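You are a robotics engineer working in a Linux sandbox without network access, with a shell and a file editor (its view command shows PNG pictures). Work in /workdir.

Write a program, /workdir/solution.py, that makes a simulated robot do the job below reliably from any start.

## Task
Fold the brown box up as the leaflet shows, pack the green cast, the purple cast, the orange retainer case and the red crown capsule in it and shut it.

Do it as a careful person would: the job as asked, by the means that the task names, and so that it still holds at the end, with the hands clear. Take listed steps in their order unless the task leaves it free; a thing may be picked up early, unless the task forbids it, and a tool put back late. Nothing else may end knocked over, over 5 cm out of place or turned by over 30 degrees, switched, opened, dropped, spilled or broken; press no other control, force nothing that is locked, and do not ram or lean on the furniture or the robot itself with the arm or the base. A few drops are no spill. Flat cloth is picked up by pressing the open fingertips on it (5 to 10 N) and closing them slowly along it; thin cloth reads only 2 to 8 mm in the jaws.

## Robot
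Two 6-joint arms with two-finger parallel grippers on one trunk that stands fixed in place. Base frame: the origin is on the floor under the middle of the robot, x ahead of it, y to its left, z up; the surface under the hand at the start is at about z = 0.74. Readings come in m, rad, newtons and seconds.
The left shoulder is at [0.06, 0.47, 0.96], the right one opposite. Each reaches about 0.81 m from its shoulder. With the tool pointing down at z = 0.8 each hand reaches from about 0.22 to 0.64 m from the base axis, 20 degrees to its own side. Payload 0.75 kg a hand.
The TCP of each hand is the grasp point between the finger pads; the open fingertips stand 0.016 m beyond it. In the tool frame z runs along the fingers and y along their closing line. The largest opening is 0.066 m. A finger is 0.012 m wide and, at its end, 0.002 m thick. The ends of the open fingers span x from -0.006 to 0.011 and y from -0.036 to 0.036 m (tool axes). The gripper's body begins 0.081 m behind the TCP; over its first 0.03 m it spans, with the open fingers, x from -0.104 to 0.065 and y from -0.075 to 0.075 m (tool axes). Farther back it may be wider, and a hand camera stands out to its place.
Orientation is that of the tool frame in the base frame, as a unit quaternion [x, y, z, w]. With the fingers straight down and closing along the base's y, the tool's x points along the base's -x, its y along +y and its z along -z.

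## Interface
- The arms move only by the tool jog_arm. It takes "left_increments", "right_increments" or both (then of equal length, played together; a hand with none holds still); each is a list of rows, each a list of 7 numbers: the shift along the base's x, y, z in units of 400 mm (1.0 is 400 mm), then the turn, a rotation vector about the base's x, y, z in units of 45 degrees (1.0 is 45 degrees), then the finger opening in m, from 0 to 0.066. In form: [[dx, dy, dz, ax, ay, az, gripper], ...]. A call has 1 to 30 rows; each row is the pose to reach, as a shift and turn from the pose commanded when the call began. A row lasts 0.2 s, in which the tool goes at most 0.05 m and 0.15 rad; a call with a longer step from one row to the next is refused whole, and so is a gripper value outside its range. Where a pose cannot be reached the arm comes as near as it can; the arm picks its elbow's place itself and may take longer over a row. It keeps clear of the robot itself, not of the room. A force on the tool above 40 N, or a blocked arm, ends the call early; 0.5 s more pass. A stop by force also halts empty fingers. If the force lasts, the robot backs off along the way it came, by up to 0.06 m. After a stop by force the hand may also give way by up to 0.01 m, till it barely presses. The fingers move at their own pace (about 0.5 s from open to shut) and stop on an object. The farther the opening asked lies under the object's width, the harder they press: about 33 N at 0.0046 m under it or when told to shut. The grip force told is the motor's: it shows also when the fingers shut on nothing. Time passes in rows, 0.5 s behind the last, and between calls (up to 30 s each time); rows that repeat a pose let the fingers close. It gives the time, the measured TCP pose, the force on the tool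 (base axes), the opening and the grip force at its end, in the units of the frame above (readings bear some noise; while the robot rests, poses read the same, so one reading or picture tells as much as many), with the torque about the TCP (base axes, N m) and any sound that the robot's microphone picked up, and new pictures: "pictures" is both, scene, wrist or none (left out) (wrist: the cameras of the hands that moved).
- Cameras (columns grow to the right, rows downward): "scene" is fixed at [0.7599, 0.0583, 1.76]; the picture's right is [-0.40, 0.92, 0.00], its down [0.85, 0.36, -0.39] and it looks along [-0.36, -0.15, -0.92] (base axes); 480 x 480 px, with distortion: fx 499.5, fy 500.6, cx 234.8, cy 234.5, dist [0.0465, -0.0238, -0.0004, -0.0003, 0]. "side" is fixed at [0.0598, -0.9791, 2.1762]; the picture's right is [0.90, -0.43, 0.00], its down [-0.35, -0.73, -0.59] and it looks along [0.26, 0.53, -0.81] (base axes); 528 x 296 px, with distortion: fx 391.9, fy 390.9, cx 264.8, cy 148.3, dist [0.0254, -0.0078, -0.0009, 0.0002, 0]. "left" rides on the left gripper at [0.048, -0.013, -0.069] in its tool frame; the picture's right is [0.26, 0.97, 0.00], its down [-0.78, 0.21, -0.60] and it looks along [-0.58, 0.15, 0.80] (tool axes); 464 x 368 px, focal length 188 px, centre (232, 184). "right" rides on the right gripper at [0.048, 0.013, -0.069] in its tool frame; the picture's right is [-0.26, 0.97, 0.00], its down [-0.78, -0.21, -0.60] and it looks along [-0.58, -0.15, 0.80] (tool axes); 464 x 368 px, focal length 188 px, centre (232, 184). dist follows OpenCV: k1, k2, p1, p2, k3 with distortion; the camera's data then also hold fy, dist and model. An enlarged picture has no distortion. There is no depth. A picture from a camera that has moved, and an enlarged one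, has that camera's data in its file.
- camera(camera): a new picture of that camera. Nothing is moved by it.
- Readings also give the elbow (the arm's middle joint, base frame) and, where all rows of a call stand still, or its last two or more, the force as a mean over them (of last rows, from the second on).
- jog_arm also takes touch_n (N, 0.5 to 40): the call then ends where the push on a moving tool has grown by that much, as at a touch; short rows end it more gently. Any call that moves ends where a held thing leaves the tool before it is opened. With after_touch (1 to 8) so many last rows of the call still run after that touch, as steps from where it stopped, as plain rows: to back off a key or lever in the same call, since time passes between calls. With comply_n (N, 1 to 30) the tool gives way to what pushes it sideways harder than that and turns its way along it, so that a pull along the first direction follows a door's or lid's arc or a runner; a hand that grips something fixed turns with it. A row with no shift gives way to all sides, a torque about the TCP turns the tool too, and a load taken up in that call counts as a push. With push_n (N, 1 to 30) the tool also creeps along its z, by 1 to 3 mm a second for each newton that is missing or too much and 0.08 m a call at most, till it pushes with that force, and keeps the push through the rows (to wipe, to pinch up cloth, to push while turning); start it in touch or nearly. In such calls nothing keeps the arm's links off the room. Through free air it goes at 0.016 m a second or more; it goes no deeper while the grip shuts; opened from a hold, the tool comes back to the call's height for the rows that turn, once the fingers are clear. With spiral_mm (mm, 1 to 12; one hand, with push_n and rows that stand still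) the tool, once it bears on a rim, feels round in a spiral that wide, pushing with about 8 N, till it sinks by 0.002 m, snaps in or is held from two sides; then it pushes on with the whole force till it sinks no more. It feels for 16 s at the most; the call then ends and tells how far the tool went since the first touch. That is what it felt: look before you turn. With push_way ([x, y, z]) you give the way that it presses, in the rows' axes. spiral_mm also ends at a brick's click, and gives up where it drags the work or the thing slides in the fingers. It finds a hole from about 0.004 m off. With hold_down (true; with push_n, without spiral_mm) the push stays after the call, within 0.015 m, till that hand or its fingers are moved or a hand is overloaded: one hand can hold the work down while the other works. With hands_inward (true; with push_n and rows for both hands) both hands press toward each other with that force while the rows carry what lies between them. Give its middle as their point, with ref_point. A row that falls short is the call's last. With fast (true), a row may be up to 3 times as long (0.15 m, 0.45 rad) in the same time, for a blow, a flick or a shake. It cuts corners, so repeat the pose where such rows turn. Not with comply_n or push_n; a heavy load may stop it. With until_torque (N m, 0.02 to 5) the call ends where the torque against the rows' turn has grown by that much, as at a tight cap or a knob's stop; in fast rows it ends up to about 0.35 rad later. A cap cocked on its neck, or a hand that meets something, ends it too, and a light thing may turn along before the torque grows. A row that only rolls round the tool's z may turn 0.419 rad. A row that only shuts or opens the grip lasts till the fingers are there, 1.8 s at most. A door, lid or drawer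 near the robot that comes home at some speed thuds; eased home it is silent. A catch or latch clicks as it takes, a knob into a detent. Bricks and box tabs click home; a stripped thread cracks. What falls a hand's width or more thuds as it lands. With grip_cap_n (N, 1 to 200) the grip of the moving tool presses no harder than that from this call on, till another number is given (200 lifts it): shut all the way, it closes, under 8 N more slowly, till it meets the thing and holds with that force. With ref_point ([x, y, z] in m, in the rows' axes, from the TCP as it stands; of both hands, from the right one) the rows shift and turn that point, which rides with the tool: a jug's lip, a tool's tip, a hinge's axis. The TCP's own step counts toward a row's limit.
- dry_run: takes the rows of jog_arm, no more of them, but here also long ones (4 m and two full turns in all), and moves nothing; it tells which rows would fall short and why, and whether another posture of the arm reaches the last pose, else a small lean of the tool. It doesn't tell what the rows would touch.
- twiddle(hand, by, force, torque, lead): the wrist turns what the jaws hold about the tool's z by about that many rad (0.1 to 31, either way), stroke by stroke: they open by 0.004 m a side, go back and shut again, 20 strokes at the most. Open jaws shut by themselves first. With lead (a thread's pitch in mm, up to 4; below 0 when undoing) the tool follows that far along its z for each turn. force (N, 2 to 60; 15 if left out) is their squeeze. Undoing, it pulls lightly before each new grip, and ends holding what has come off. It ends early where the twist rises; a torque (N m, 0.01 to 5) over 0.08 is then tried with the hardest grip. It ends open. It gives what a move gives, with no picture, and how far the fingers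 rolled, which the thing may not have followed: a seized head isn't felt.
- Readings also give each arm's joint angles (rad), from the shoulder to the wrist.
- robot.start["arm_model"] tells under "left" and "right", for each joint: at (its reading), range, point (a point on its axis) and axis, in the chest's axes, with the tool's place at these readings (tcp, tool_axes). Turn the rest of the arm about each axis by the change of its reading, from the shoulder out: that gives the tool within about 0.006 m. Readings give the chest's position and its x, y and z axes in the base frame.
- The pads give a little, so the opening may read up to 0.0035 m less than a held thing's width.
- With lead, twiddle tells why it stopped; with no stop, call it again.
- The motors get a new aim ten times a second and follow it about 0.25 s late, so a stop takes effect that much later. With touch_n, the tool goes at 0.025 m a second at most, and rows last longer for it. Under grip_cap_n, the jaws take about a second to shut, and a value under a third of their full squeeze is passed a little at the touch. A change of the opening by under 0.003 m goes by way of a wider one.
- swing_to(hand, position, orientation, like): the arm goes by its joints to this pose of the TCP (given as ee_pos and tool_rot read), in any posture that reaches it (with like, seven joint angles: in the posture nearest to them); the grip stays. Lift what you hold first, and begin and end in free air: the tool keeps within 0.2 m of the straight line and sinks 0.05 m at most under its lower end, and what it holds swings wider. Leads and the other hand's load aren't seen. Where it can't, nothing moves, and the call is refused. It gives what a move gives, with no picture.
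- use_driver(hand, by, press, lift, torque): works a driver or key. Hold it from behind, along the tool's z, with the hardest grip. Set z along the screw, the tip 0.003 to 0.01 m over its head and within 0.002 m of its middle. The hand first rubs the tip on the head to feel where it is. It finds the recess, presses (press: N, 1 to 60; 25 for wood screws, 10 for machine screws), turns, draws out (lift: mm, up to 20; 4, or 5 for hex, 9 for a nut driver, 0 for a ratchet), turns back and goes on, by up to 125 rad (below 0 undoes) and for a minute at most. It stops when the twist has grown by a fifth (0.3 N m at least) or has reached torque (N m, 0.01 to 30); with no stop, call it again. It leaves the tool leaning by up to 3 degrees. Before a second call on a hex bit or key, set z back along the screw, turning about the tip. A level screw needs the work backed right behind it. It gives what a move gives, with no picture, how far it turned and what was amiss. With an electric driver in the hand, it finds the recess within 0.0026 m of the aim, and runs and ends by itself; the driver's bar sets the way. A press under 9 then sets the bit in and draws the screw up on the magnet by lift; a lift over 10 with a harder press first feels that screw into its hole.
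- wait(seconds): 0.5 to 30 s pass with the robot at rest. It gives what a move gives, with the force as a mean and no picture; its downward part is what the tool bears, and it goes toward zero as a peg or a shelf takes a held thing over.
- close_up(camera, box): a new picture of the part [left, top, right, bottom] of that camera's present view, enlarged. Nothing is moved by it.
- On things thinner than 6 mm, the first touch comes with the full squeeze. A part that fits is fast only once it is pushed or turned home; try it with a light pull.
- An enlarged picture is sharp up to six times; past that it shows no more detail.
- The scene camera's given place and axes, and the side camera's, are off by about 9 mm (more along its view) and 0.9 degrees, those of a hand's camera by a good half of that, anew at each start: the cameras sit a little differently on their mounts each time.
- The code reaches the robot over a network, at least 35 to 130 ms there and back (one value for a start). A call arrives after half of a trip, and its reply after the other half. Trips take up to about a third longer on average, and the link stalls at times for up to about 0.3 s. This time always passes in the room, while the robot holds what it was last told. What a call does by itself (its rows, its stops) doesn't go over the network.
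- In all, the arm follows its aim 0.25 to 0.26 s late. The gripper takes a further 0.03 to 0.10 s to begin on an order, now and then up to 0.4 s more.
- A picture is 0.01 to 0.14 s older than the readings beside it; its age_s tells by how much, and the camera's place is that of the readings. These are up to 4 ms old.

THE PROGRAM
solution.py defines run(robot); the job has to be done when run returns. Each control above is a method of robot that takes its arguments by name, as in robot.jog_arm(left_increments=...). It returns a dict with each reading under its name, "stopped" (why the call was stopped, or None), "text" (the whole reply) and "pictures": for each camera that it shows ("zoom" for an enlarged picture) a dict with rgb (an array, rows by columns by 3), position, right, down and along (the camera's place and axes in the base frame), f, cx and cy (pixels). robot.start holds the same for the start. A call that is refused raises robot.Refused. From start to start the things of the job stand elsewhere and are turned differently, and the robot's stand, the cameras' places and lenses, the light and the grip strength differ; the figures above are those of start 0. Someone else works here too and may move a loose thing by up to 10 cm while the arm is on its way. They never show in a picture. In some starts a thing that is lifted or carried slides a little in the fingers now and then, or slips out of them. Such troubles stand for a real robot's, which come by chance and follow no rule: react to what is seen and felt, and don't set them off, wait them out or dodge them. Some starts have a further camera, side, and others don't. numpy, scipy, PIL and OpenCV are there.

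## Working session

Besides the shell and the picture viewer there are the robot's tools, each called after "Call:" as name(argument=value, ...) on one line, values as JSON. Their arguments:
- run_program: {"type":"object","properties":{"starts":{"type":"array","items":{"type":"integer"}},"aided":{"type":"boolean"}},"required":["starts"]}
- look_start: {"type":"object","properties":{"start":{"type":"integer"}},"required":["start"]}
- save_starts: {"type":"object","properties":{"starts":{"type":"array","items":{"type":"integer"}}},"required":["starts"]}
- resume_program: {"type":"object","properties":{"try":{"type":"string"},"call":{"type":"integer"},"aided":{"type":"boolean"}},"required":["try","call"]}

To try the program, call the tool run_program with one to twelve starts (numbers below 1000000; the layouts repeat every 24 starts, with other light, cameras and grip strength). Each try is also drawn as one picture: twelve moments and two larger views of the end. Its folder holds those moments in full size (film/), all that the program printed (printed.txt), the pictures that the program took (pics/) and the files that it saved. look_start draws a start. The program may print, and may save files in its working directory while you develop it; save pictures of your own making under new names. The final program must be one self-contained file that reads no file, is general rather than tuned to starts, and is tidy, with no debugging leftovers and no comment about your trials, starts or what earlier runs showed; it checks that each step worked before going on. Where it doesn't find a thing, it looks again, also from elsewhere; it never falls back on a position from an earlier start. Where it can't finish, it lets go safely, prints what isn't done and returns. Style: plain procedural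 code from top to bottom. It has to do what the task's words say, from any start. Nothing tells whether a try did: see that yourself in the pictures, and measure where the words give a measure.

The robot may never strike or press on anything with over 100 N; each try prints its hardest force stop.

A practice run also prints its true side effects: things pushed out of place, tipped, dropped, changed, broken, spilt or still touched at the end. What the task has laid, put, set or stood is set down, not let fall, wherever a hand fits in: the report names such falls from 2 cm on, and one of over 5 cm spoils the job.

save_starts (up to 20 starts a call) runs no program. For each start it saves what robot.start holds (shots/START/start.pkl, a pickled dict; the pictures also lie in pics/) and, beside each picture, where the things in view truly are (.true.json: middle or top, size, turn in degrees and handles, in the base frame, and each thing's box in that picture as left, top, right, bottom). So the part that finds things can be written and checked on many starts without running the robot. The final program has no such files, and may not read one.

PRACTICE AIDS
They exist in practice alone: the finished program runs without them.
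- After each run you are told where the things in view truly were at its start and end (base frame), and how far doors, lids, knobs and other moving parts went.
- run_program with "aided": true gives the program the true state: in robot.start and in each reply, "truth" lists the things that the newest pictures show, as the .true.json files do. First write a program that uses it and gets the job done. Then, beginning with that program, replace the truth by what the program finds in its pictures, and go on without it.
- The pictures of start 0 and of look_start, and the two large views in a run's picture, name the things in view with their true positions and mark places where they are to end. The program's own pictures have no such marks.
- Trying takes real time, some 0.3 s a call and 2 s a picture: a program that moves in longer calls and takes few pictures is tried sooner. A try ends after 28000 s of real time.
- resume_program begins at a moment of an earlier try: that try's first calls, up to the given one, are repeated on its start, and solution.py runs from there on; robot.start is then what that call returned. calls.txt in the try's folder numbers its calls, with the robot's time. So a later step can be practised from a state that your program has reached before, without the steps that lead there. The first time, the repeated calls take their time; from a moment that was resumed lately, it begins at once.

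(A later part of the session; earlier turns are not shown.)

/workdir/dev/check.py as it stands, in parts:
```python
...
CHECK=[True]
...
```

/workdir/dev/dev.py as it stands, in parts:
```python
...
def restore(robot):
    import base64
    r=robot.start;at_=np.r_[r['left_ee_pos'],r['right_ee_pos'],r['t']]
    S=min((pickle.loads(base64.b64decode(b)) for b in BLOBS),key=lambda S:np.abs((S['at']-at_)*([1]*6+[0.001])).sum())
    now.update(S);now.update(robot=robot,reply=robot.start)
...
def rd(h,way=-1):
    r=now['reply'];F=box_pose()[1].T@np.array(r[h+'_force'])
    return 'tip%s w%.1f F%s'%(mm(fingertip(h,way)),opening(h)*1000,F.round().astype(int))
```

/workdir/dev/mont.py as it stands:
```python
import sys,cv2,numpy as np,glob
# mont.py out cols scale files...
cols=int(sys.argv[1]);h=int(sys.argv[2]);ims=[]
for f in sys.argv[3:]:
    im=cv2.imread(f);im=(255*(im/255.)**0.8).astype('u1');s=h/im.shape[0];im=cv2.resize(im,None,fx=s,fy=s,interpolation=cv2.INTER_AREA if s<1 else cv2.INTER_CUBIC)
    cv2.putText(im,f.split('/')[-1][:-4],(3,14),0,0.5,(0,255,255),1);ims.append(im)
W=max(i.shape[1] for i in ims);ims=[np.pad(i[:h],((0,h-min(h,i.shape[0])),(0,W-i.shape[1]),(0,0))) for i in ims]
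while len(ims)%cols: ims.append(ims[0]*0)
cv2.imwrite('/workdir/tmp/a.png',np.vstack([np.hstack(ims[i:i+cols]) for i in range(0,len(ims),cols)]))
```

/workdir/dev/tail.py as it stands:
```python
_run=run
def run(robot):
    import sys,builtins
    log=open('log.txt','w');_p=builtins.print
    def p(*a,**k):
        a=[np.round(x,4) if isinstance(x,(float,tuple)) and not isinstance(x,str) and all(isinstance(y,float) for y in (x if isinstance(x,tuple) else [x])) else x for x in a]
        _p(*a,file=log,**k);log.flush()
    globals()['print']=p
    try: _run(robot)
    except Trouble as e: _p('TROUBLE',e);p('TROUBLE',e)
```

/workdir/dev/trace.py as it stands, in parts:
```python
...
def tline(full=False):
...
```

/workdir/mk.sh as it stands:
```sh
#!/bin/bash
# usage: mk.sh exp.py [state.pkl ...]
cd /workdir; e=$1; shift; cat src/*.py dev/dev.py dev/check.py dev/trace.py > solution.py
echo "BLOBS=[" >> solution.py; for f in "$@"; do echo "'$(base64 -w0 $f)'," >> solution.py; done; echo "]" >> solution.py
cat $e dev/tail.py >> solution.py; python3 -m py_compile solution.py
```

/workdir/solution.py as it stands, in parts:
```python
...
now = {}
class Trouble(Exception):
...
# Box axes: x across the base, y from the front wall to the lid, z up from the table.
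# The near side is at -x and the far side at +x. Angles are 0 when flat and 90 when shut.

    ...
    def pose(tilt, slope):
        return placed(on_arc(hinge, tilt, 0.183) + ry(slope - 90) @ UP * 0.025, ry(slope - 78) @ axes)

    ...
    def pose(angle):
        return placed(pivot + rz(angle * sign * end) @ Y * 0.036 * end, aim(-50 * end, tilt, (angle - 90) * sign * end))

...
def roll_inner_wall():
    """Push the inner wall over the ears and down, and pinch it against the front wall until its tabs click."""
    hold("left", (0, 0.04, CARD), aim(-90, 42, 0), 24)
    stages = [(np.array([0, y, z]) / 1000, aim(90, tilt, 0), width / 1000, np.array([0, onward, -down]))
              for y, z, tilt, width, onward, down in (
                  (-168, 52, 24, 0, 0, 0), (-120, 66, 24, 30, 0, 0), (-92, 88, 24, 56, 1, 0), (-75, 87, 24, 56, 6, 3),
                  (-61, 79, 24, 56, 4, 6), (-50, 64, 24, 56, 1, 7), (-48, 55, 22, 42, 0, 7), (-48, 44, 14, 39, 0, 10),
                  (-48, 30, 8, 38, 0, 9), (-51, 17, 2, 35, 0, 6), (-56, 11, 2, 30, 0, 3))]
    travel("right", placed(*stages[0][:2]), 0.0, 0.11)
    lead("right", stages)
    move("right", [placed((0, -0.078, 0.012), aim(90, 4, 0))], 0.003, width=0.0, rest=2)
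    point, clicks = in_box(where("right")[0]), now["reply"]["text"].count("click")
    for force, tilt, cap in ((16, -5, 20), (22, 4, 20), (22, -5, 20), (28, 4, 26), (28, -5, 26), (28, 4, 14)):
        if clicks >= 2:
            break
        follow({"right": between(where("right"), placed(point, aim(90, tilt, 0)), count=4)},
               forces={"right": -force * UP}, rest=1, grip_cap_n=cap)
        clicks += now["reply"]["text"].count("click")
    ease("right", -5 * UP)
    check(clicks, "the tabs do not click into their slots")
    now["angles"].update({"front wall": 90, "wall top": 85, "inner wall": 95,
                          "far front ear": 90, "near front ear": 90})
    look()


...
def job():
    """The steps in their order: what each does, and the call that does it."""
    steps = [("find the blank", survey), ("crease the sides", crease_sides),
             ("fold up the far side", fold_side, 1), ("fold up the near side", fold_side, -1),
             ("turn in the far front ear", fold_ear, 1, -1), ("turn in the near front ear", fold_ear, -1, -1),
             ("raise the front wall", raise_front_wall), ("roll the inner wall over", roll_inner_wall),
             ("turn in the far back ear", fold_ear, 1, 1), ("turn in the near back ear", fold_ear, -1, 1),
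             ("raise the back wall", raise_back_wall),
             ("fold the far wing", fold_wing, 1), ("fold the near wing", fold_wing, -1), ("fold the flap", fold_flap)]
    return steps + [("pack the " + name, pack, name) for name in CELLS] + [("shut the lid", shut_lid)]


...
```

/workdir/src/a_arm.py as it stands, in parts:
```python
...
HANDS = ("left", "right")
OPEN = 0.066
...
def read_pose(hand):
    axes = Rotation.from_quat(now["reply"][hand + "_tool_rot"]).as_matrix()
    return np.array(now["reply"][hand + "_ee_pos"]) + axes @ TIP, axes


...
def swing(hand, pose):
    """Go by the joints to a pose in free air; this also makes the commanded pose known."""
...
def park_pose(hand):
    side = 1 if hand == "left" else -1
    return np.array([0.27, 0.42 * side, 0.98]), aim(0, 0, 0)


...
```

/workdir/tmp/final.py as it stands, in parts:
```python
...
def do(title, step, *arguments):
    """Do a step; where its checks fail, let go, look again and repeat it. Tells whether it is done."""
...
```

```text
truly, parts that move: brown box left side turns from 90 (shut) to 0 (open) degrees: 0 at the start, -0.1 to 150.4 on the way, 89.1 at the end; brown box left back ear turns from 90 (shut) to 0 (open) degrees: 0 at the start, -43.1 to 138 on the way, 89.3 at the end; brown box left front ear turns from 90 (shut) to 0 (open) degrees: -0 at the start, -43.2 to 137.9 on the way, 89.6 at the end; brown box back wall turns from 90 (shut) to 0 (open) degrees: -0 at the start, -1.3 to 90.6 on the way, 87.1 at the end; brown box inner wall turns from 90 (shut) to 0 (open) degrees: 0 at the start, 0 to 109.7 on the way, 95.3 at the end; brown box front wall turns from 90 (shut) to 0 (open) degrees: -0 at the start, -0.1 to 90.7 on the way, 89.4 at the end; brown box left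 lid wing turns from 90 (shut) to 0 (open) degrees: 0 at the start, 0 to 142.5 on the way, 87.5 at the end; brown box wall top turns from 90 (shut) to 0 (open) degrees: -0 at the start, -0 to 97.5 on the way, 83.8 at the end
Trying to crease the sides: the left hand has no hold of the card.
The box is packed and shut.

start 111: the program ran to its end; ended at 980 s after 431 calls; force stops 0; side effects: none; picture: runs/049_start111/film.png
truly, at the start (base frame, m): brown box middle [0.38, 0.018, 0.741], turned 0.0 degrees; green cast middle [0.328, -0.244, 0.758], turned -88.0 degrees; brown box inside top [0.38, 0.02, 0.743], turned 0.0 degrees; purple cast middle [0.433, -0.324, 0.758], turned -88.0 degrees; orange retainer case middle [0.431, -0.238, 0.757], turned -88.0 degrees; red crown capsule middle [0.333, -0.333, 0.755], turned -88.0 degrees; brown box left side middle [0.266, 0.019, 0.741], turned to -0.0 degrees (shut 90.0, open 0.0); dispatch tray middle [0.382, -0.284, 0.746], turned -88.0 degrees; brown box left front ear middle [0.265, -0.088, 0.741], turned to -0.0 degrees (shut 90.0, open 0.0); brown box front wall middle [0.379, -0.086, 0.741], turned to -0.0 degrees (shut 90.0, open 0.0); brown box wall top middle [0.379, -0.112, 0.741], turned to -0.0 degrees (shut 90.0, open 0.0); brown box left back ear middle [0.267, 0.123, 0.741], turned to 0.0 degrees (shut 90.0, open 0.0); brown box inner wall middle [0.379, -0.137, 0.741], turned to 0.0 degrees (shut 90.0, open 0.0); teal t-shirt middle [0.436, -0.55, 0.785], its own corners (two of the hem, then the upper outer ends) [[0.48, -0.414, 0.746], [0.455, -0.55, 0.745], [0.359, -0.464, 0.747], [0.515, -0.48, 0.745]], the middle of its top edge [0.427, -0.689, 0.753], 13%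 lying open; brown box back wall middle [0.381, 0.123, 0.741], turned to -0.0 degrees (shut 90.0, open 0.0); brown box right side middle [0.494, 0.018, 0.741], turned to 0.0 degrees (shut 90.0, open 0.0)
truly, at the end (base frame, m): brown box middle [0.383, -0.027, 0.741], turned -3.0 degrees; green cast middle [0.346, 0.013, 0.757], turned -93.0 degrees; brown box inside top [0.383, -0.025, 0.743], turned -3.0 degrees; purple cast middle [0.422, 0.011, 0.757], turned -90.0 degrees; orange retainer case middle [0.343, -0.057, 0.756], turned -93.0 degrees; red crown capsule middle [0.419, -0.058, 0.754], turned -92.0 degrees; teal t-shirt middle [0.436, -0.55, 0.785], its own corners (two of the hem, then the upper outer ends) [[0.48, -0.414, 0.746], [0.455, -0.55, 0.745], [0.359, -0.464, 0.747], [0.515, -0.48, 0.745]], the middle of its top edge [0.427, -0.689, 0.753], 13% lying open; dispatch tray middle [0.382, -0.284, 0.746], turned -88.0 degrees; folded teal t-shirt middle [0.501, 0.503, 0.769], turned -89.0 degrees; folded teal t-shirt middle [0.507, 0.507, 0.749], turned -91.0 degrees; brown box wall top middle [0.38, -0.105, 0.787], turned to 83.2 degrees (shut 90.0, open 0.0); brown box left front ear middle [0.317, -0.102, 0.764], turned to 89.6 degrees (shut 90.0, open 0.0); brown box front wall middle [0.38, -0.108, 0.764], turned to 89.4 degrees (shut 90.0, open 0.0); grey laundry basket middle [0.565, -0.55, 0.765], turned -90.0 degrees; brown box inner wall middle [0.38, -0.101, 0.765], turned to 95.9 degrees (shut 90.0, open 0.0); brown box lid flap middle [0.38, -0.097, 0.771], turned to 87.3 degrees (shut 90.0, open 0.0)
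truly, parts that move: brown box left side turns from 90 (shut) to 0 (open) degrees: -0 at the start, -0.1 to 148.8 on the way, 89 at the end; brown box left front ear turns from 90 (shut) to 0 (open) degrees: -0 at the start, -36.9 to 138.2 on the way, 89.6 at the end; brown box front wall turns from 90 (shut) to 0 (open) degrees: -0 at the start, -0.1 to 91.1 on the way, 89.4 at the end; brown box wall top turns from 90 (shut) to 0 (open) degrees: -0 at the start, -0 to 97.5 on the way, 83.2 at the end; brown box left back ear turns from 90 (shut) to 0 (open) degrees: 0 at the start, -36.8 to 137.9 on the way, 89.3 at the end; brown box inner wall turns from 90 (shut) to 0 (open) degrees: 0 at the start, 0 to 107.7 on the way, 95.9 at the end; brown box back wall turns from 90 (shut) to 0 (open) degrees: -0 at the start, -1.3 to 90.6 on the way, 87.1 at the end; brown box right side turns from 90 (shut) to 0 (open) degrees: 0 at the start, 0 to 146 on the way, 89.7 at the end
Trying to crease the sides: the left hand has no hold of the card.
Trying to pack the red crown capsule: the red crown capsule is no longer where it was.
The box is packed and shut.
```

View /workdir/runs/049_start107/film.png

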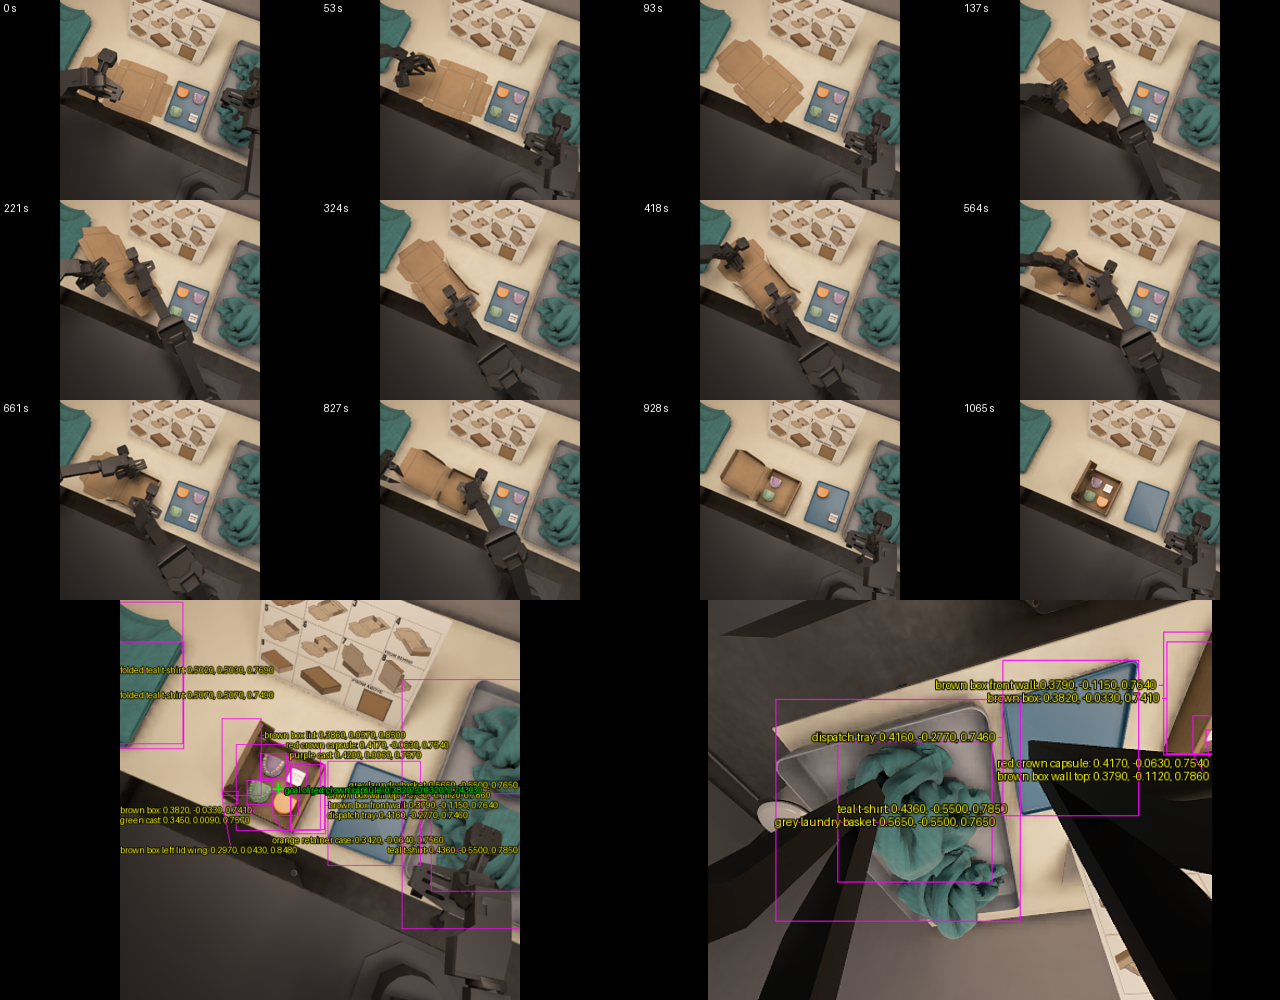

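```bash
cd /workdir && for s in 105 107 106; do echo == $s; tail -32 runs/049_start$s/calls.txt | cut -c1-100 | tr '\n' ';'; echo; ls runs/049_start$s/pics | tail -12 | tr '\n' ' '; done
```

```text
== 105
383 890.2 s jog_arm;384 891.4 s jog_arm;385 893.0 s jog_arm;386 893.1 s close_up;387 896.9 s jog_arm;388 898.3 s jog_arm;389 905.0 s jog_arm;390 908.0 s jog_arm;391 909.4 s jog_arm;392 910.4 s jog_arm;393 912.6 s jog_arm;394 912.7 s close_up;395 915.5 s jog_arm;396 917.1 s jog_arm;397 918.8 s jog_arm;398 920.2 s jog_arm;399 922.5 s jog_arm;400 924.6 s jog_arm;401 937.2 s wait;402 938.9 s jog_arm;403 939.7 s jog_arm;404 940.5 s swing_to;405 943.9 s jog_arm;406 945.7 s jog_arm;407 946.5 s jog_arm;408 947.4 s swing_to;409 950.6 s jog_arm;410 950.7 s close_up;411 954.5 s jog_arm;412 955.6 s wait;413 955.7 s camera;414 961.4 s jog_arm;
424_zoom.json 424_zoom.png 425_zoom.json 425_zoom.png 429_zoom.json 429_zoom.png 437_zoom.json 437_zoom.png 454_zoom.json 454_zoom.png 457_right.json 457_right.png == 107
422 988.8 s jog_arm;423 988.9 s camera;424 989.3 s close_up;425 989.6 s close_up;426 995.2 s jog_arm;427 996.5 s jog_arm;428 998.1 s jog_arm;429 998.3 s close_up;430 1002.1 s jog_arm;431 1003.6 s jog_arm;432 1010.3 s jog_arm;433 1013.3 s jog_arm;434 1014.8 s jog_arm;435 1015.8 s jog_arm;436 1018.1 s jog_arm;437 1018.3 s close_up;438 1021.2 s jog_arm;439 1022.8 s jog_arm;440 1024.2 s jog_arm;441 1025.7 s jog_arm;442 1028.0 s jog_arm;443 1030.6 s jog_arm;444 1043.2 s wait;445 1044.9 s jog_arm;446 1048.6 s jog_arm;447 1050.4 s jog_arm;448 1053.7 s jog_arm;449 1053.8 s close_up;450 1057.7 s jog_arm;451 1058.8 s wait;452 1059.0 s camera;453 1064.5 s jog_arm;
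469_zoom.json 469_zoom.png 470_zoom.json 470_zoom.png 474_zoom.json 474_zoom.png 482_zoom.json 482_zoom.png 495_zoom.json 495_zoom.png 498_right.json 498_right.png == 106
424 957.9 s jog_arm;425 958.0 s camera;426 958.2 s close_up;427 958.5 s close_up;428 963.8 s jog_arm;429 965.0 s jog_arm;430 966.6 s jog_arm;431 966.6 s close_up;432 970.6 s jog_arm;433 972.0 s jog_arm;434 978.6 s jog_arm;435 981.6 s jog_arm;436 983.0 s jog_arm;437 983.9 s jog_arm;438 986.1 s jog_arm;439 986.2 s close_up;440 989.0 s jog_arm;441 990.4 s jog_arm;442 991.8 s jog_arm;443 993.2 s jog_arm;444 995.2 s jog_arm;445 997.8 s jog_arm;446 1010.4 s wait;447 1012.0 s jog_arm;448 1015.5 s jog_arm;449 1017.5 s jog_arm;450 1020.7 s jog_arm;451 1020.8 s close_up;452 1024.6 s jog_arm;453 1025.7 s wait;454 1025.8 s camera;455 1031.7 s jog_arm;
471_zoom.json 471_zoom.png 472_zoom.json 472_zoom.png 476_zoom.json 476_zoom.png 484_zoom.json 484_zoom.png 497_zoom.json 497_zoom.png 500_right.json 500_right.png 
```

```bash
cd /workdir && R=runs/049_start; python3 dev/mont.py 4 440 ${R}105/pics/{429_zoom,437_zoom,454_zoom,457_right}.png ${R}107/pics/{474_zoom,482_zoom,495_zoom,498_right}.png ${R}106/pics/{476_zoom,484_zoom,497_zoom,500_right}.png
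```

```text
(no output)
```

View /workdir/tmp/a.png

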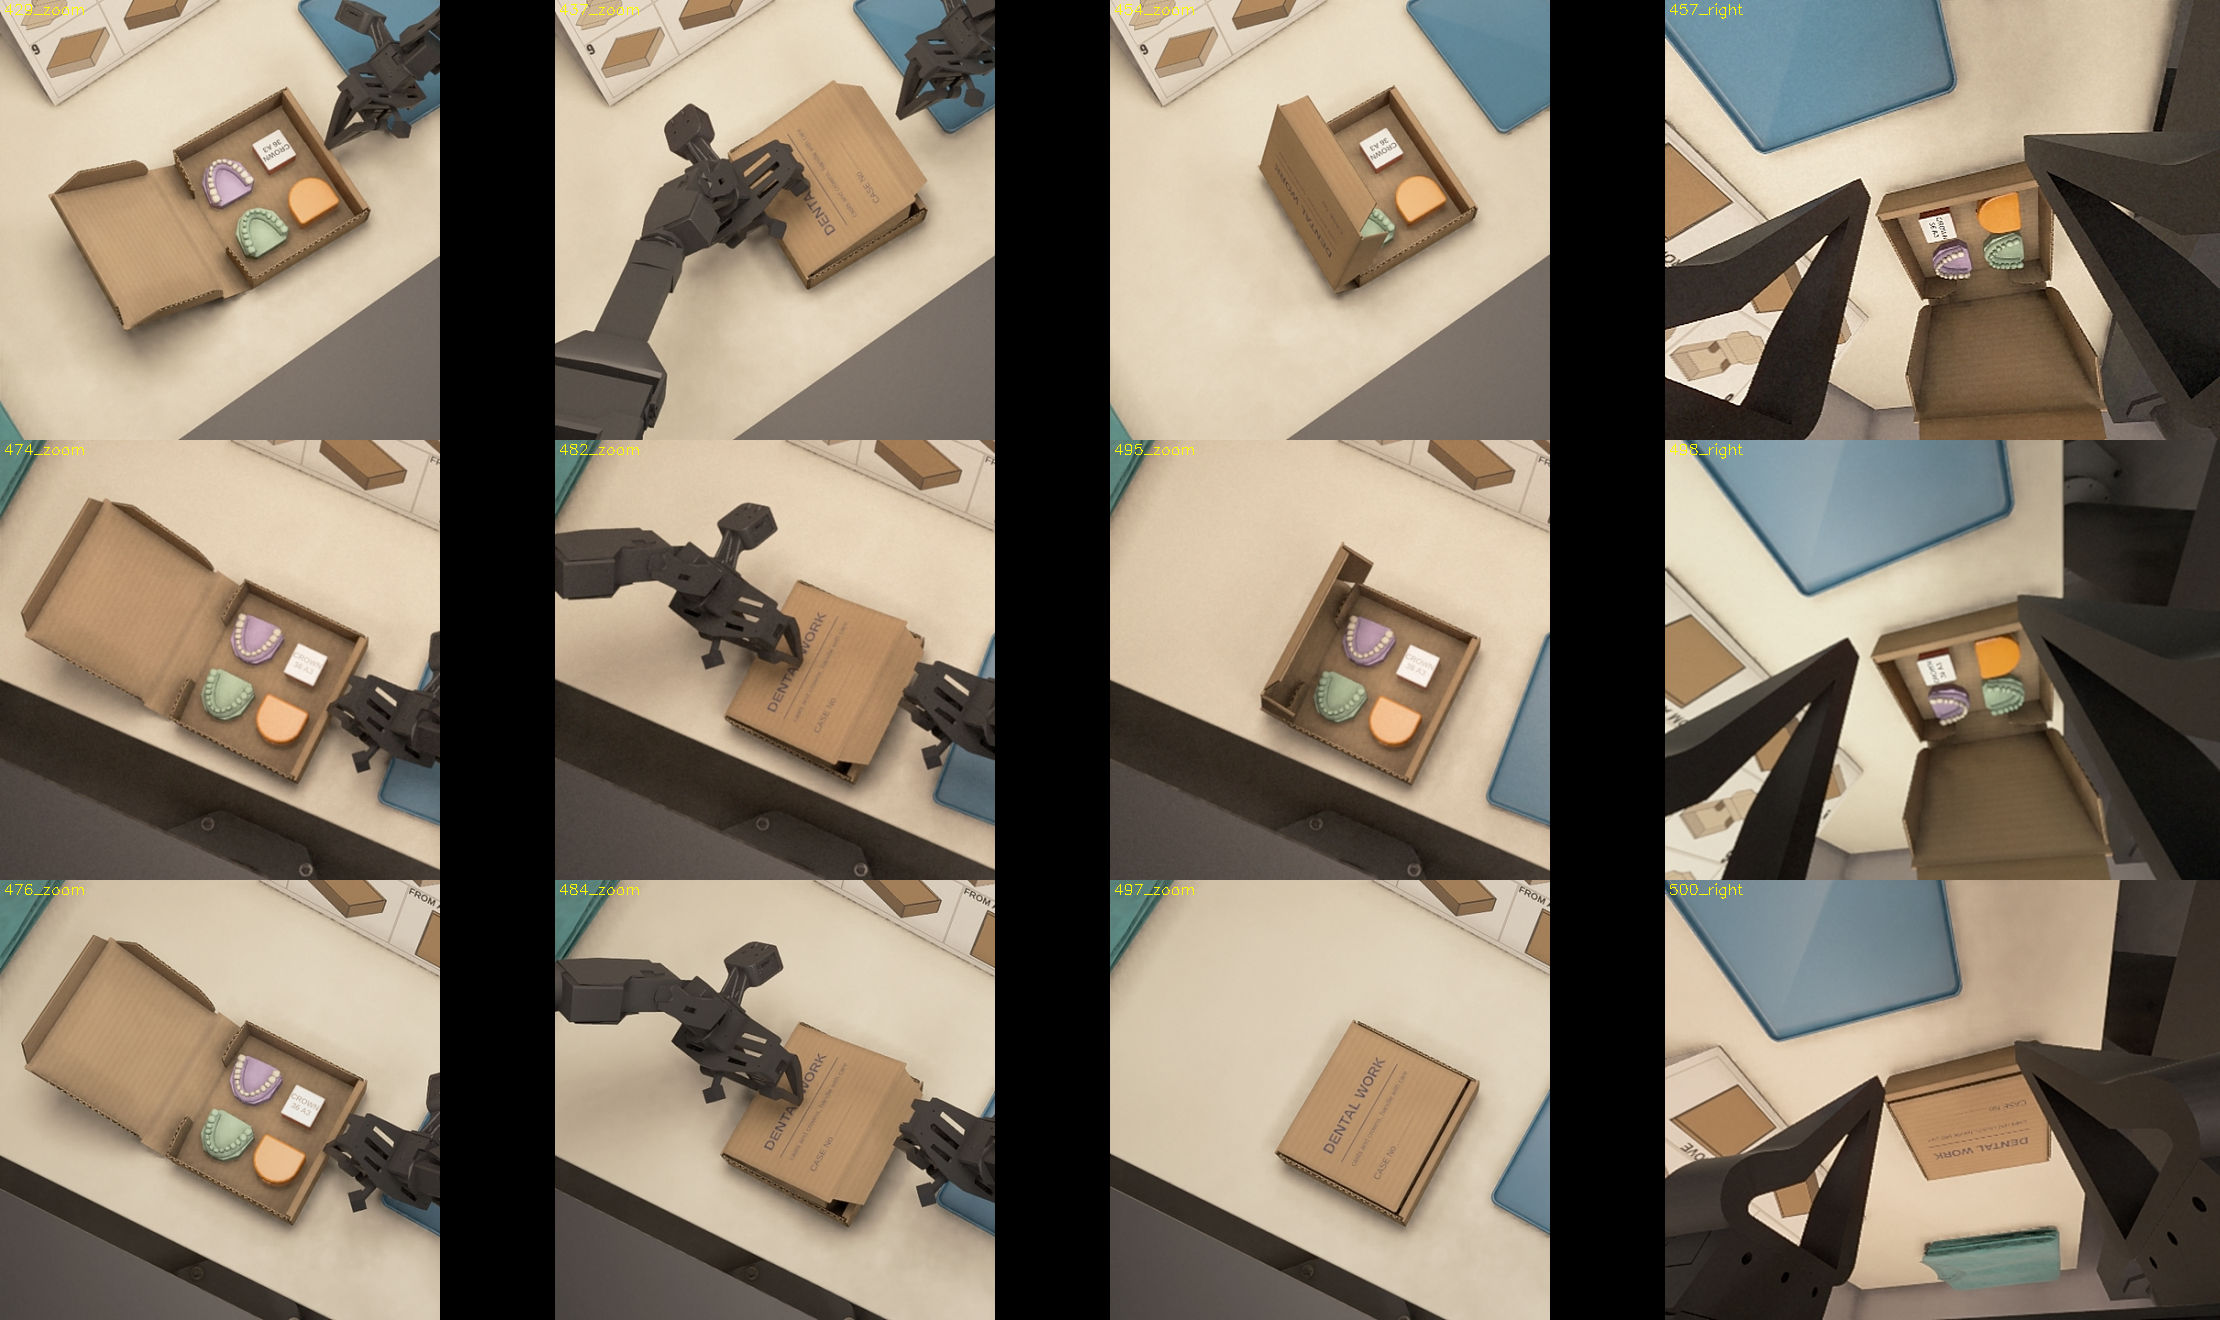

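Call:
save_starts(starts=[105,107])

```text
shots/105: start.pkl, pics/000_scene.true.json, pics/000_right.true.json, pics/000_left.true.json, pics/000_side.true.json
shots/107: start.pkl, pics/000_scene.true.json, pics/000_right.true.json, pics/000_left.true.json, pics/000_side.true.json
```

```bash
cd /workdir && cat dev/fake.py | head -50; cat dev/check.py | head -20; grep -n "camera" runs/049_start105/calls.txt | tail -4; cat runs/049_start105/pics/429_zoom.json | head -c 700; ls runs/049_start105/pics | head -12
```

```text
# offline kinematic run of the whole job: python3 dev/fake.py edge [first step]
import sys,pickle,numpy as np
sys.path.insert(0,'/workdir')
import solution as s
from scipy.spatial.transform import Rotation
class Rb:
    start=pickle.load(open('/workdir/shots/1/start.pkl','rb'));Refused=KeyboardInterrupt
    def wait(**k): return now['reply']
s.begin(Rb);now=s.now;now['reply']=dict(Rb.start,text='click click');s.CHECK[0]=True;s.TRUTH[0]=False
def put(h,pose,w):
    now['reply'][h+'_tool_rot']=Rotation.from_matrix(pose[1]).as_quat();now['reply'][h+'_ee_pos']=pose[0]-pose[1]@s.TIP;now['reply'][h+'_gripper_width']=w;now[h]['grip']=w
def f(paths,grips=None,forces=None,rest=0,**o):
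    for h,p in paths.items(): put(h,p[-1],np.atleast_1d((grips or {}).get(h,now[h]['grip']))[-1])
    return True
s._follow=f
for h in s.HANDS: now[h]["sure"]=True
s.track=lambda *a,**k:{n:99 for n in s.PANELS}
s.match_box=lambda *a:(1,now['box']);s.find_angle=lambda *a:90
s.check=s.ease=s.truth=s.overview=s.close_view=s.show=s.mark=s.grip=lambda *a,**k:1
s.take=lambda c,*a:{'camera':c}
s.find_thing=lambda n,p:(np.array([0.45,-0.3,0.05]),0.0005)
for h in s.HANDS: put(h,s.park_pose(h),s.OPEN)
now['edge']=float(sys.argv[1]);now['box']=np.array([0.4,0,0.1])
for st in s.job()[1:]: s.do(*st)

# gripper as boxes in the hand's frame (origin midway between the fingertip ends)
def gboxes(w):
    B={'rail':([-0.033,-0.052,-0.135],[0.03,0.052,-0.097]),'dummy':([-0.107,-0.022,-0.145],[-0.03,0.022,-0.097]),
       'cam':([0.035,-0.028,-0.105],[0.062,0.028,-0.078]),'motor':([-0.03,-0.03,-0.24],[0.03,0.03,-0.135])}
    return {k:(np.array(a),np.array(b)) for k,(a,b) in B.items()}
def gpoints(w):
    P={}
    for k,(a,b) in gboxes(w).items():
        g=np.stack(np.meshgrid(*[np.linspace(a[i],b[i],max(2,int((b[i]-a[i])/0.008))) for i in range(3)],indexing='ij'),-1).reshape(-1,3)
        P[k]=g[((g==a)|(g==b)).any(1)]
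    F=[]
    for d in np.r_[0:0.03:0.002,0.03:0.1:0.005]:
        hx=min(0.006+0.36*d,0.03);yi=min(0.105*d,0.008);yo=0.002+0.385*d
        for s in(-1,1):
            for x in np.linspace(-hx,hx,7):
                for y in (yi,(yi+yo)/2,yo): F.append([x,s*(w/2+y),-d])
    F=np.array(F);P['tip']=F[F[:,2]>-0.03];P['finger']=F[F[:,2]<=-0.03];return P
def clearance(hand,pose,w,other=None,angles=None):
    out={};PP=panel_poses(angles=angles)
366:366 862.9 s camera
378:378 879.9 s camera
380:380 884.2 s camera
413:413 955.7 s camera
{"position": [0.0071, 0.2537, 2.0615], "right": [-0.581, -0.8139, 0.0], "down": [-0.7437, 0.5309, -0.4062], "along": [0.3306, -0.236, -0.9138], "f": 1217.4, "cx": 278.7, "cy": 121.5, "age_s": 0.046}000_left.json
000_left.png
000_right.json
000_right.png
000_scene.json
000_scene.png
000_side.json
000_side.png
003_scene.json
003_scene.png
004_zoom.json
004_zoom.png
```

```bash
cd /workdir && cat > dev/rebuild.py <<'E'
# python3 dev/rebuild.py RUNDIR START CALL -> state pkl of an untraced try, from its pictures
import sys,pickle,json,glob,numpy as np,cv2
from scipy.spatial.transform import Rotation
run,start,call=sys.argv[1],sys.argv[2],int(sys.argv[3])
G={};exec(open(run+'/solution.py').read(),G);now=G['now']
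files=sorted(f for f in glob.glob(run+'/pics/*.png') if '/000_' not in f)
def load(f):
    d=json.load(open(f[:-3]+'json'));d['rgb']=cv2.imread(f)[...,::-1].copy();return d
class Rb:
    start=pickle.load(open(f'/workdir/shots/{start}/start.pkl','rb'));Refused=KeyboardInterrupt
    def camera(camera):
        f=files.pop(0);assert camera in f,(camera,f);return {'pictures':{camera:load(f)}}
    def close_up(camera,box):
        f=files.pop(0);assert 'zoom' in f,f;return {'pictures':{'zoom':load(f)}}
G['begin'](Rb);now['reply']=dict(Rb.start)
def put(h,pose,**k):
    now['reply'][h+'_tool_rot']=Rotation.from_matrix(pose[1]).as_quat();now['reply'][h+'_ee_pos']=pose[0]-pose[1]@G['TIP'];now[h]['sure']=True
def f(paths,*a,**o):
    for h,p in paths.items(): put(h,p[-1])
    return True
G['follow']=f;G['swing']=put
G['survey']()
print('box',now['box'],'edge',now['edge'],{h:np.degrees(now[h]['offset']).round(1) for h in ('left','right')})
now['box']=np.array([0.385,-0.028,np.radians(-3)])
now['angles'].update({'far side':89,'near side':89,'front wall':90,'wall top':85,'inner wall':95,'far front ear':90,'near front ear':90,
  'far back ear':84,'near back ear':84,'back wall':41,'lid':-2,'flap':56,'far wing':87,'near wing':87})
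S={k:({a:b for a,b in v.items() if a!='picture'} if isinstance(v,dict) else v) for k,v in now.items() if k not in('robot','reply')}
S['scene']['picture']={k:(v[...,:0] if k=='rgb' else v) for k,v in now['scene']['picture'].items() if k!='smooth'}
t=[float(l.split()[1]) for l in open(run+'/calls.txt') if l.split()[0]==str(call)][0]
S['at']=np.r_[np.zeros(6),t*100]
for h in ('left','right'): S[h]['sure']=False
pickle.dump(S,open(f'{run}/state_{call}.pkl','wb'));print('t',t)
E
sed -n 376,382p runs/049_start105/calls.txt; sed -n 419,425p runs/049_start107/calls.txt
python3 dev/rebuild.py runs/049_start105 105 379; python3 dev/rebuild.py runs/049_start107 107 422
```

```text
376 878.6 s jog_arm
377 879.8 s jog_arm
378 879.9 s camera
379 884.1 s jog_arm
380 884.2 s camera
381 884.6 s close_up
382 884.9 s close_up
419 983.0 s jog_arm
420 984.3 s jog_arm
421 984.4 s camera
422 988.8 s jog_arm
423 988.9 s camera
424 989.3 s close_up
425 989.6 s close_up
box [ 0.44298358  0.00192986 -0.28429788] edge 0.19800000000000006 {'left': array([-0.8,  0.3, -0.4,  2.4, -2.8, -0.4]), 'right': array([-0.6,  0.2, -0.4,  0.7, -1.7,  2. ])}
t 884.1
box [0.38639208 0.00122303 0.03739924] edge 0.2540000000000001 {'left': array([-1.5,  0.1,  0.1,  4.2,  0.3, -1.7]), 'right': array([-1.2, -0. , -0.1,  3. ,  1.6, -1.9])}
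t 988.8
```

```bash
cd /workdir && sed -i 's/np.r_\[np.zeros(6),t\*100\]/np.r_[np.zeros(6),t]/' dev/rebuild.py && python3 dev/rebuild.py runs/049_start105 105 379 >/dev/null; python3 dev/rebuild.py runs/049_start107 107 422 >/dev/null; cat > tmp/e2.py <<'E'
CHECK[0]=False
def ftrace():
    global follow
    f=follow
    def g(paths,*a,**k):
        r=f(paths,*a,**k)
        print('     f',' '.join('%s %s'%(h[0],rd(h)) for h in paths),tline(True));return r
    follow=g
def run(robot):
    restore(robot)
    for h in HANDS: now[h].update(command=read_pose(h),sure=False,press=0,grip=OPEN)
    for h in HANDS: swing(h,park_pose(h))
    ftrace()
    do('shut the lid',shut_lid)
E
./mk.sh tmp/e2.py runs/049_start105/state_379.pkl runs/049_start107/state_422.pkl
```

```text
(no output)
```

Call:
resume_program(try="049_start107", call=422, aided=true)

```text
start 107: the program ran to its end; ended at 1067 s after 56 calls; force stops 0; side effects: none; picture: runs/051_start107/film.png
truly, at the start (base frame, m): brown box middle [0.39, 0.0, 0.741], turned 2.0 degrees; green cast middle [0.362, -0.237, 0.758], turned -88.0 degrees; brown box inside top [0.39, 0.002, 0.743], turned 2.0 degrees; purple cast middle [0.468, -0.317, 0.758], turned -88.0 degrees; orange retainer case middle [0.465, -0.231, 0.757], turned -88.0 degrees; red crown capsule middle [0.368, -0.326, 0.755], turned -88.0 degrees; teal t-shirt middle [0.436, -0.55, 0.785], its own corners (two of the hem, then the upper outer ends) [[0.48, -0.414, 0.746], [0.454, -0.55, 0.745], [0.359, -0.464, 0.747], [0.515, -0.48, 0.745]], the middle of its top edge [0.427, -0.69, 0.753], 13% lying open; brown box left side middle [0.276, -0.005, 0.741], turned to 0.0 degrees (shut 90.0, open 0.0); dispatch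 tray middle [0.416, -0.277, 0.746], turned -88.0 degrees; brown box left back ear middle [0.272, 0.099, 0.741], turned to 0.0 degrees (shut 90.0, open 0.0); brown box back wall middle [0.386, 0.104, 0.741], turned to -0.0 degrees (shut 90.0, open 0.0); brown box left front ear middle [0.28, -0.111, 0.741], turned to -0.0 degrees (shut 90.0, open 0.0); grey laundry basket middle [0.565, -0.55, 0.765], turned -90.0 degrees; brown box front wall middle [0.394, -0.104, 0.741], turned to -0.0 degrees (shut 90.0, open 0.0); brown box left lid wing middle [0.278, 0.202, 0.741], turned to 0.0 degrees (shut 90.0, open 0.0); brown box wall top middle [0.395, -0.13, 0.741], turned to -0.0 degrees (shut 90.0, open 0.0)
truly, at the end (base frame, m): brown box middle [0.381, -0.031, 0.741], turned -3.0 degrees; green cast middle [0.344, 0.012, 0.757], turned -94.0 degrees; brown box inside top [0.381, -0.029, 0.743], turned -3.0 degrees; purple cast middle [0.419, 0.008, 0.757], turned -91.0 degrees; orange retainer case middle [0.34, -0.06, 0.756], turned -93.0 degrees; red crown capsule middle [0.416, -0.062, 0.754], turned -93.0 degrees; brown box wall top middle [0.377, -0.109, 0.787], turned to 87.4 degrees (shut 90.0, open 0.0); brown box front wall middle [0.376, -0.113, 0.764], turned to 89.3 degrees (shut 90.0, open 0.0); brown box lid flap middle [0.377, -0.101, 0.769], turned to 86.8 degrees (shut 90.0, open 0.0); brown box inner wall middle [0.377, -0.105, 0.765], turned to 91.7 degrees (shut 90.0, open 0.0); brown box right front ear middle [0.44, -0.113, 0.764], turned to 89.6 degrees (shut 90.0, open 0.0); brown box left front ear middle [0.314, -0.106, 0.764], turned to 89.6 degrees (shut 90.0, open 0.0); dispatch tray middle [0.416, -0.277, 0.746], turned -88.0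 degrees; brown box lid middle [0.382, -0.024, 0.787], turned to 92.7 degrees (shut 90.0, open 0.0); brown box right lid wing middle [0.469, -0.032, 0.769], turned to 87.8 degrees (shut 90.0, open 0.0); brown box left lid wing middle [0.294, -0.022, 0.769], turned to 87.5 degrees (shut 90.0, open 0.0)
truly, parts that move: brown box left side turns from 90 (shut) to 0 (open) degrees: 0 at the start, -0.1 to 150.1 on the way, 89 at the end; brown box left back ear turns from 90 (shut) to 0 (open) degrees: 0 at the start, -42.4 to 137.3 on the way, 89.3 at the end; brown box back wall turns from 90 (shut) to 0 (open) degrees: -0 at the start, -1.3 to 90.6 on the way, 87.1 at the end; brown box left front ear turns from 90 (shut) to 0 (open) degrees: -0 at the start, -42.4 to 138.2 on the way, 89.6 at the end; brown box front wall turns from 90 (shut) to 0 (open) degrees: -0 at the start, -0.1 to 91 on the way, 89.3 at the end; brown box left lid wing turns from 90 (shut) to 0 (open) degrees: 0 at the start, -0.1 to 144.1 on the way, 87.5 at the end; brown box wall top turns from 90 (shut) to 0 (open) degrees: -0 at the start, -0 to 97.8 on the way, 87.4 at the end; brown box lid flap turns from 90 (shut) to 0 (open) degrees: 0 at the start, -28.6 to 103.8 on the way, 86.8 at the end
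```

```bash
cd /workdir; cat runs/051_start107/log.txt | cut -c1-260
```

```text
## shut the lid
   match 0.84
   look  (378.4 -25.8 -53.5) d(4 -2 0.1) flap=57 nw=86 wt=81 fw=88 nfe=90
   find_angle back wall 40  
   track 280 {'back wall': (40, 8)}
     f r tip[  0.6 -77.3  62.3] w0.0 F[-5 -4  4] d(4 -2 0.1) fw=89 iw=98 ffe=90 fs=90 ns=89 fbe=85 nbe=84
     f r tip[  0.4 -76.9  51.5] w0.0 F[2 0 3] d(4 -2 0.1)
     f r tip[  0.1 -77.1  48.5] w0.0 F[ 2  1 28] d(4 -2 0.1) wt=85 iw=94
   refine   d(4 -2 0.1)
     f l tip[ -0.3 279.6 125.4] w65.6 F[3 1 4] d(4 -2 0.1) wt=86 iw=93
     f l tip[  1.7 242.7  96.4] w65.6 F[-7  1  4] d(4 -2 0.1)
     f l tip[ 3.2 32.9 72.6] w66.0 F[-5  5  5] d(4 -2 0.1) bw=90 lid=63 fbe=90 nbe=90
     f l tip[ 0.8 28.2 69.2] w65.6 F[-6 11  4] d(4 -2 0.1) wt=87 iw=92 lid=68
     f r tip[  2.  -98.7 115.4] w0.0 F[ 1 -1 -6] d(4 -2 0.1) lid=69 nw=87
   track 135 {'lid': (68, 24), 'flap': (5, 10)}
     f r tip[  0.8 -65.4  85.2] w0.0 F[ -5 -13   4] d(3 -2 0.3) flap=104 bw=90 lid=70
     f r tip[  1.1 -70.8  64.7] w0.0 F[ 3 -4  1] l tip[-1.1 23.5 61.3] w65.6 F[-8 13  8] d(3 -2 0.3) flap=100 bw=90 lid=78
     f r tip[ -1.  -71.8  49.7] w0.0 F[ 1 -4  2] l tip[-0.8 22.1 53.6] w65.6 F[-7 13  7] d(3 -2 -0.7) flap=90 bw=87 lid=89 fbe=89 nbe=89
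     f r tip[  1.1 -85.7  76.2] w0.0 F[ 5  6 -5] d(2 -4 0.3) gre@[-37  37  17] y-94 t0 pur@[38 37 17] y-91 t0 red@[ 38 -32  14] y-93 t0 lid=90
     f r tip[  0.5 -75.4  83.6] w24.0 F[-6 -9  0] d(2 -4 -0.7) ora@[-36 -36  16] y-94 t0
     f r tip[ -5.2 -81.3  47.7] w24.8 F[-4 -4 28] d(1 -5 0.3) flap=88 fw=91 lid=92 nfe=91 ffe=91
   pressed tip[ -4.4 -80.9  47.8] w24.4 F[-6 -4 25] [ -4.3 -68.8  49.3] d(2 -4 0.3)
     f l tip[-3.9 36.7 95.2] w65.6 F[ 10 -10  -4] d(2 -4 0.3) flap=87 lid=93
     f l tip[-135.1  406.7  239.8] w65.6 F[ 9 -1  2] d(2 -4 0.3)
     f r tip[ -3.2 -80.8  79. ] w24.0 F[-1 -1 -6] d(2 -4 0.3) fw=89 ffe=90 nfe=90
     f r tip[ -84.3 -430.7  241.7] w66.0 F[6 2 2] d(2 -4 0.3)
     f r tip[  32.8 -159.6  159.1] w66.0 F[-6 -8 -1] d(2 -4 0.3)
   find_angle lid 87  
  => True d(3 -2 0.6)
MARK 19 t 1067.3
```

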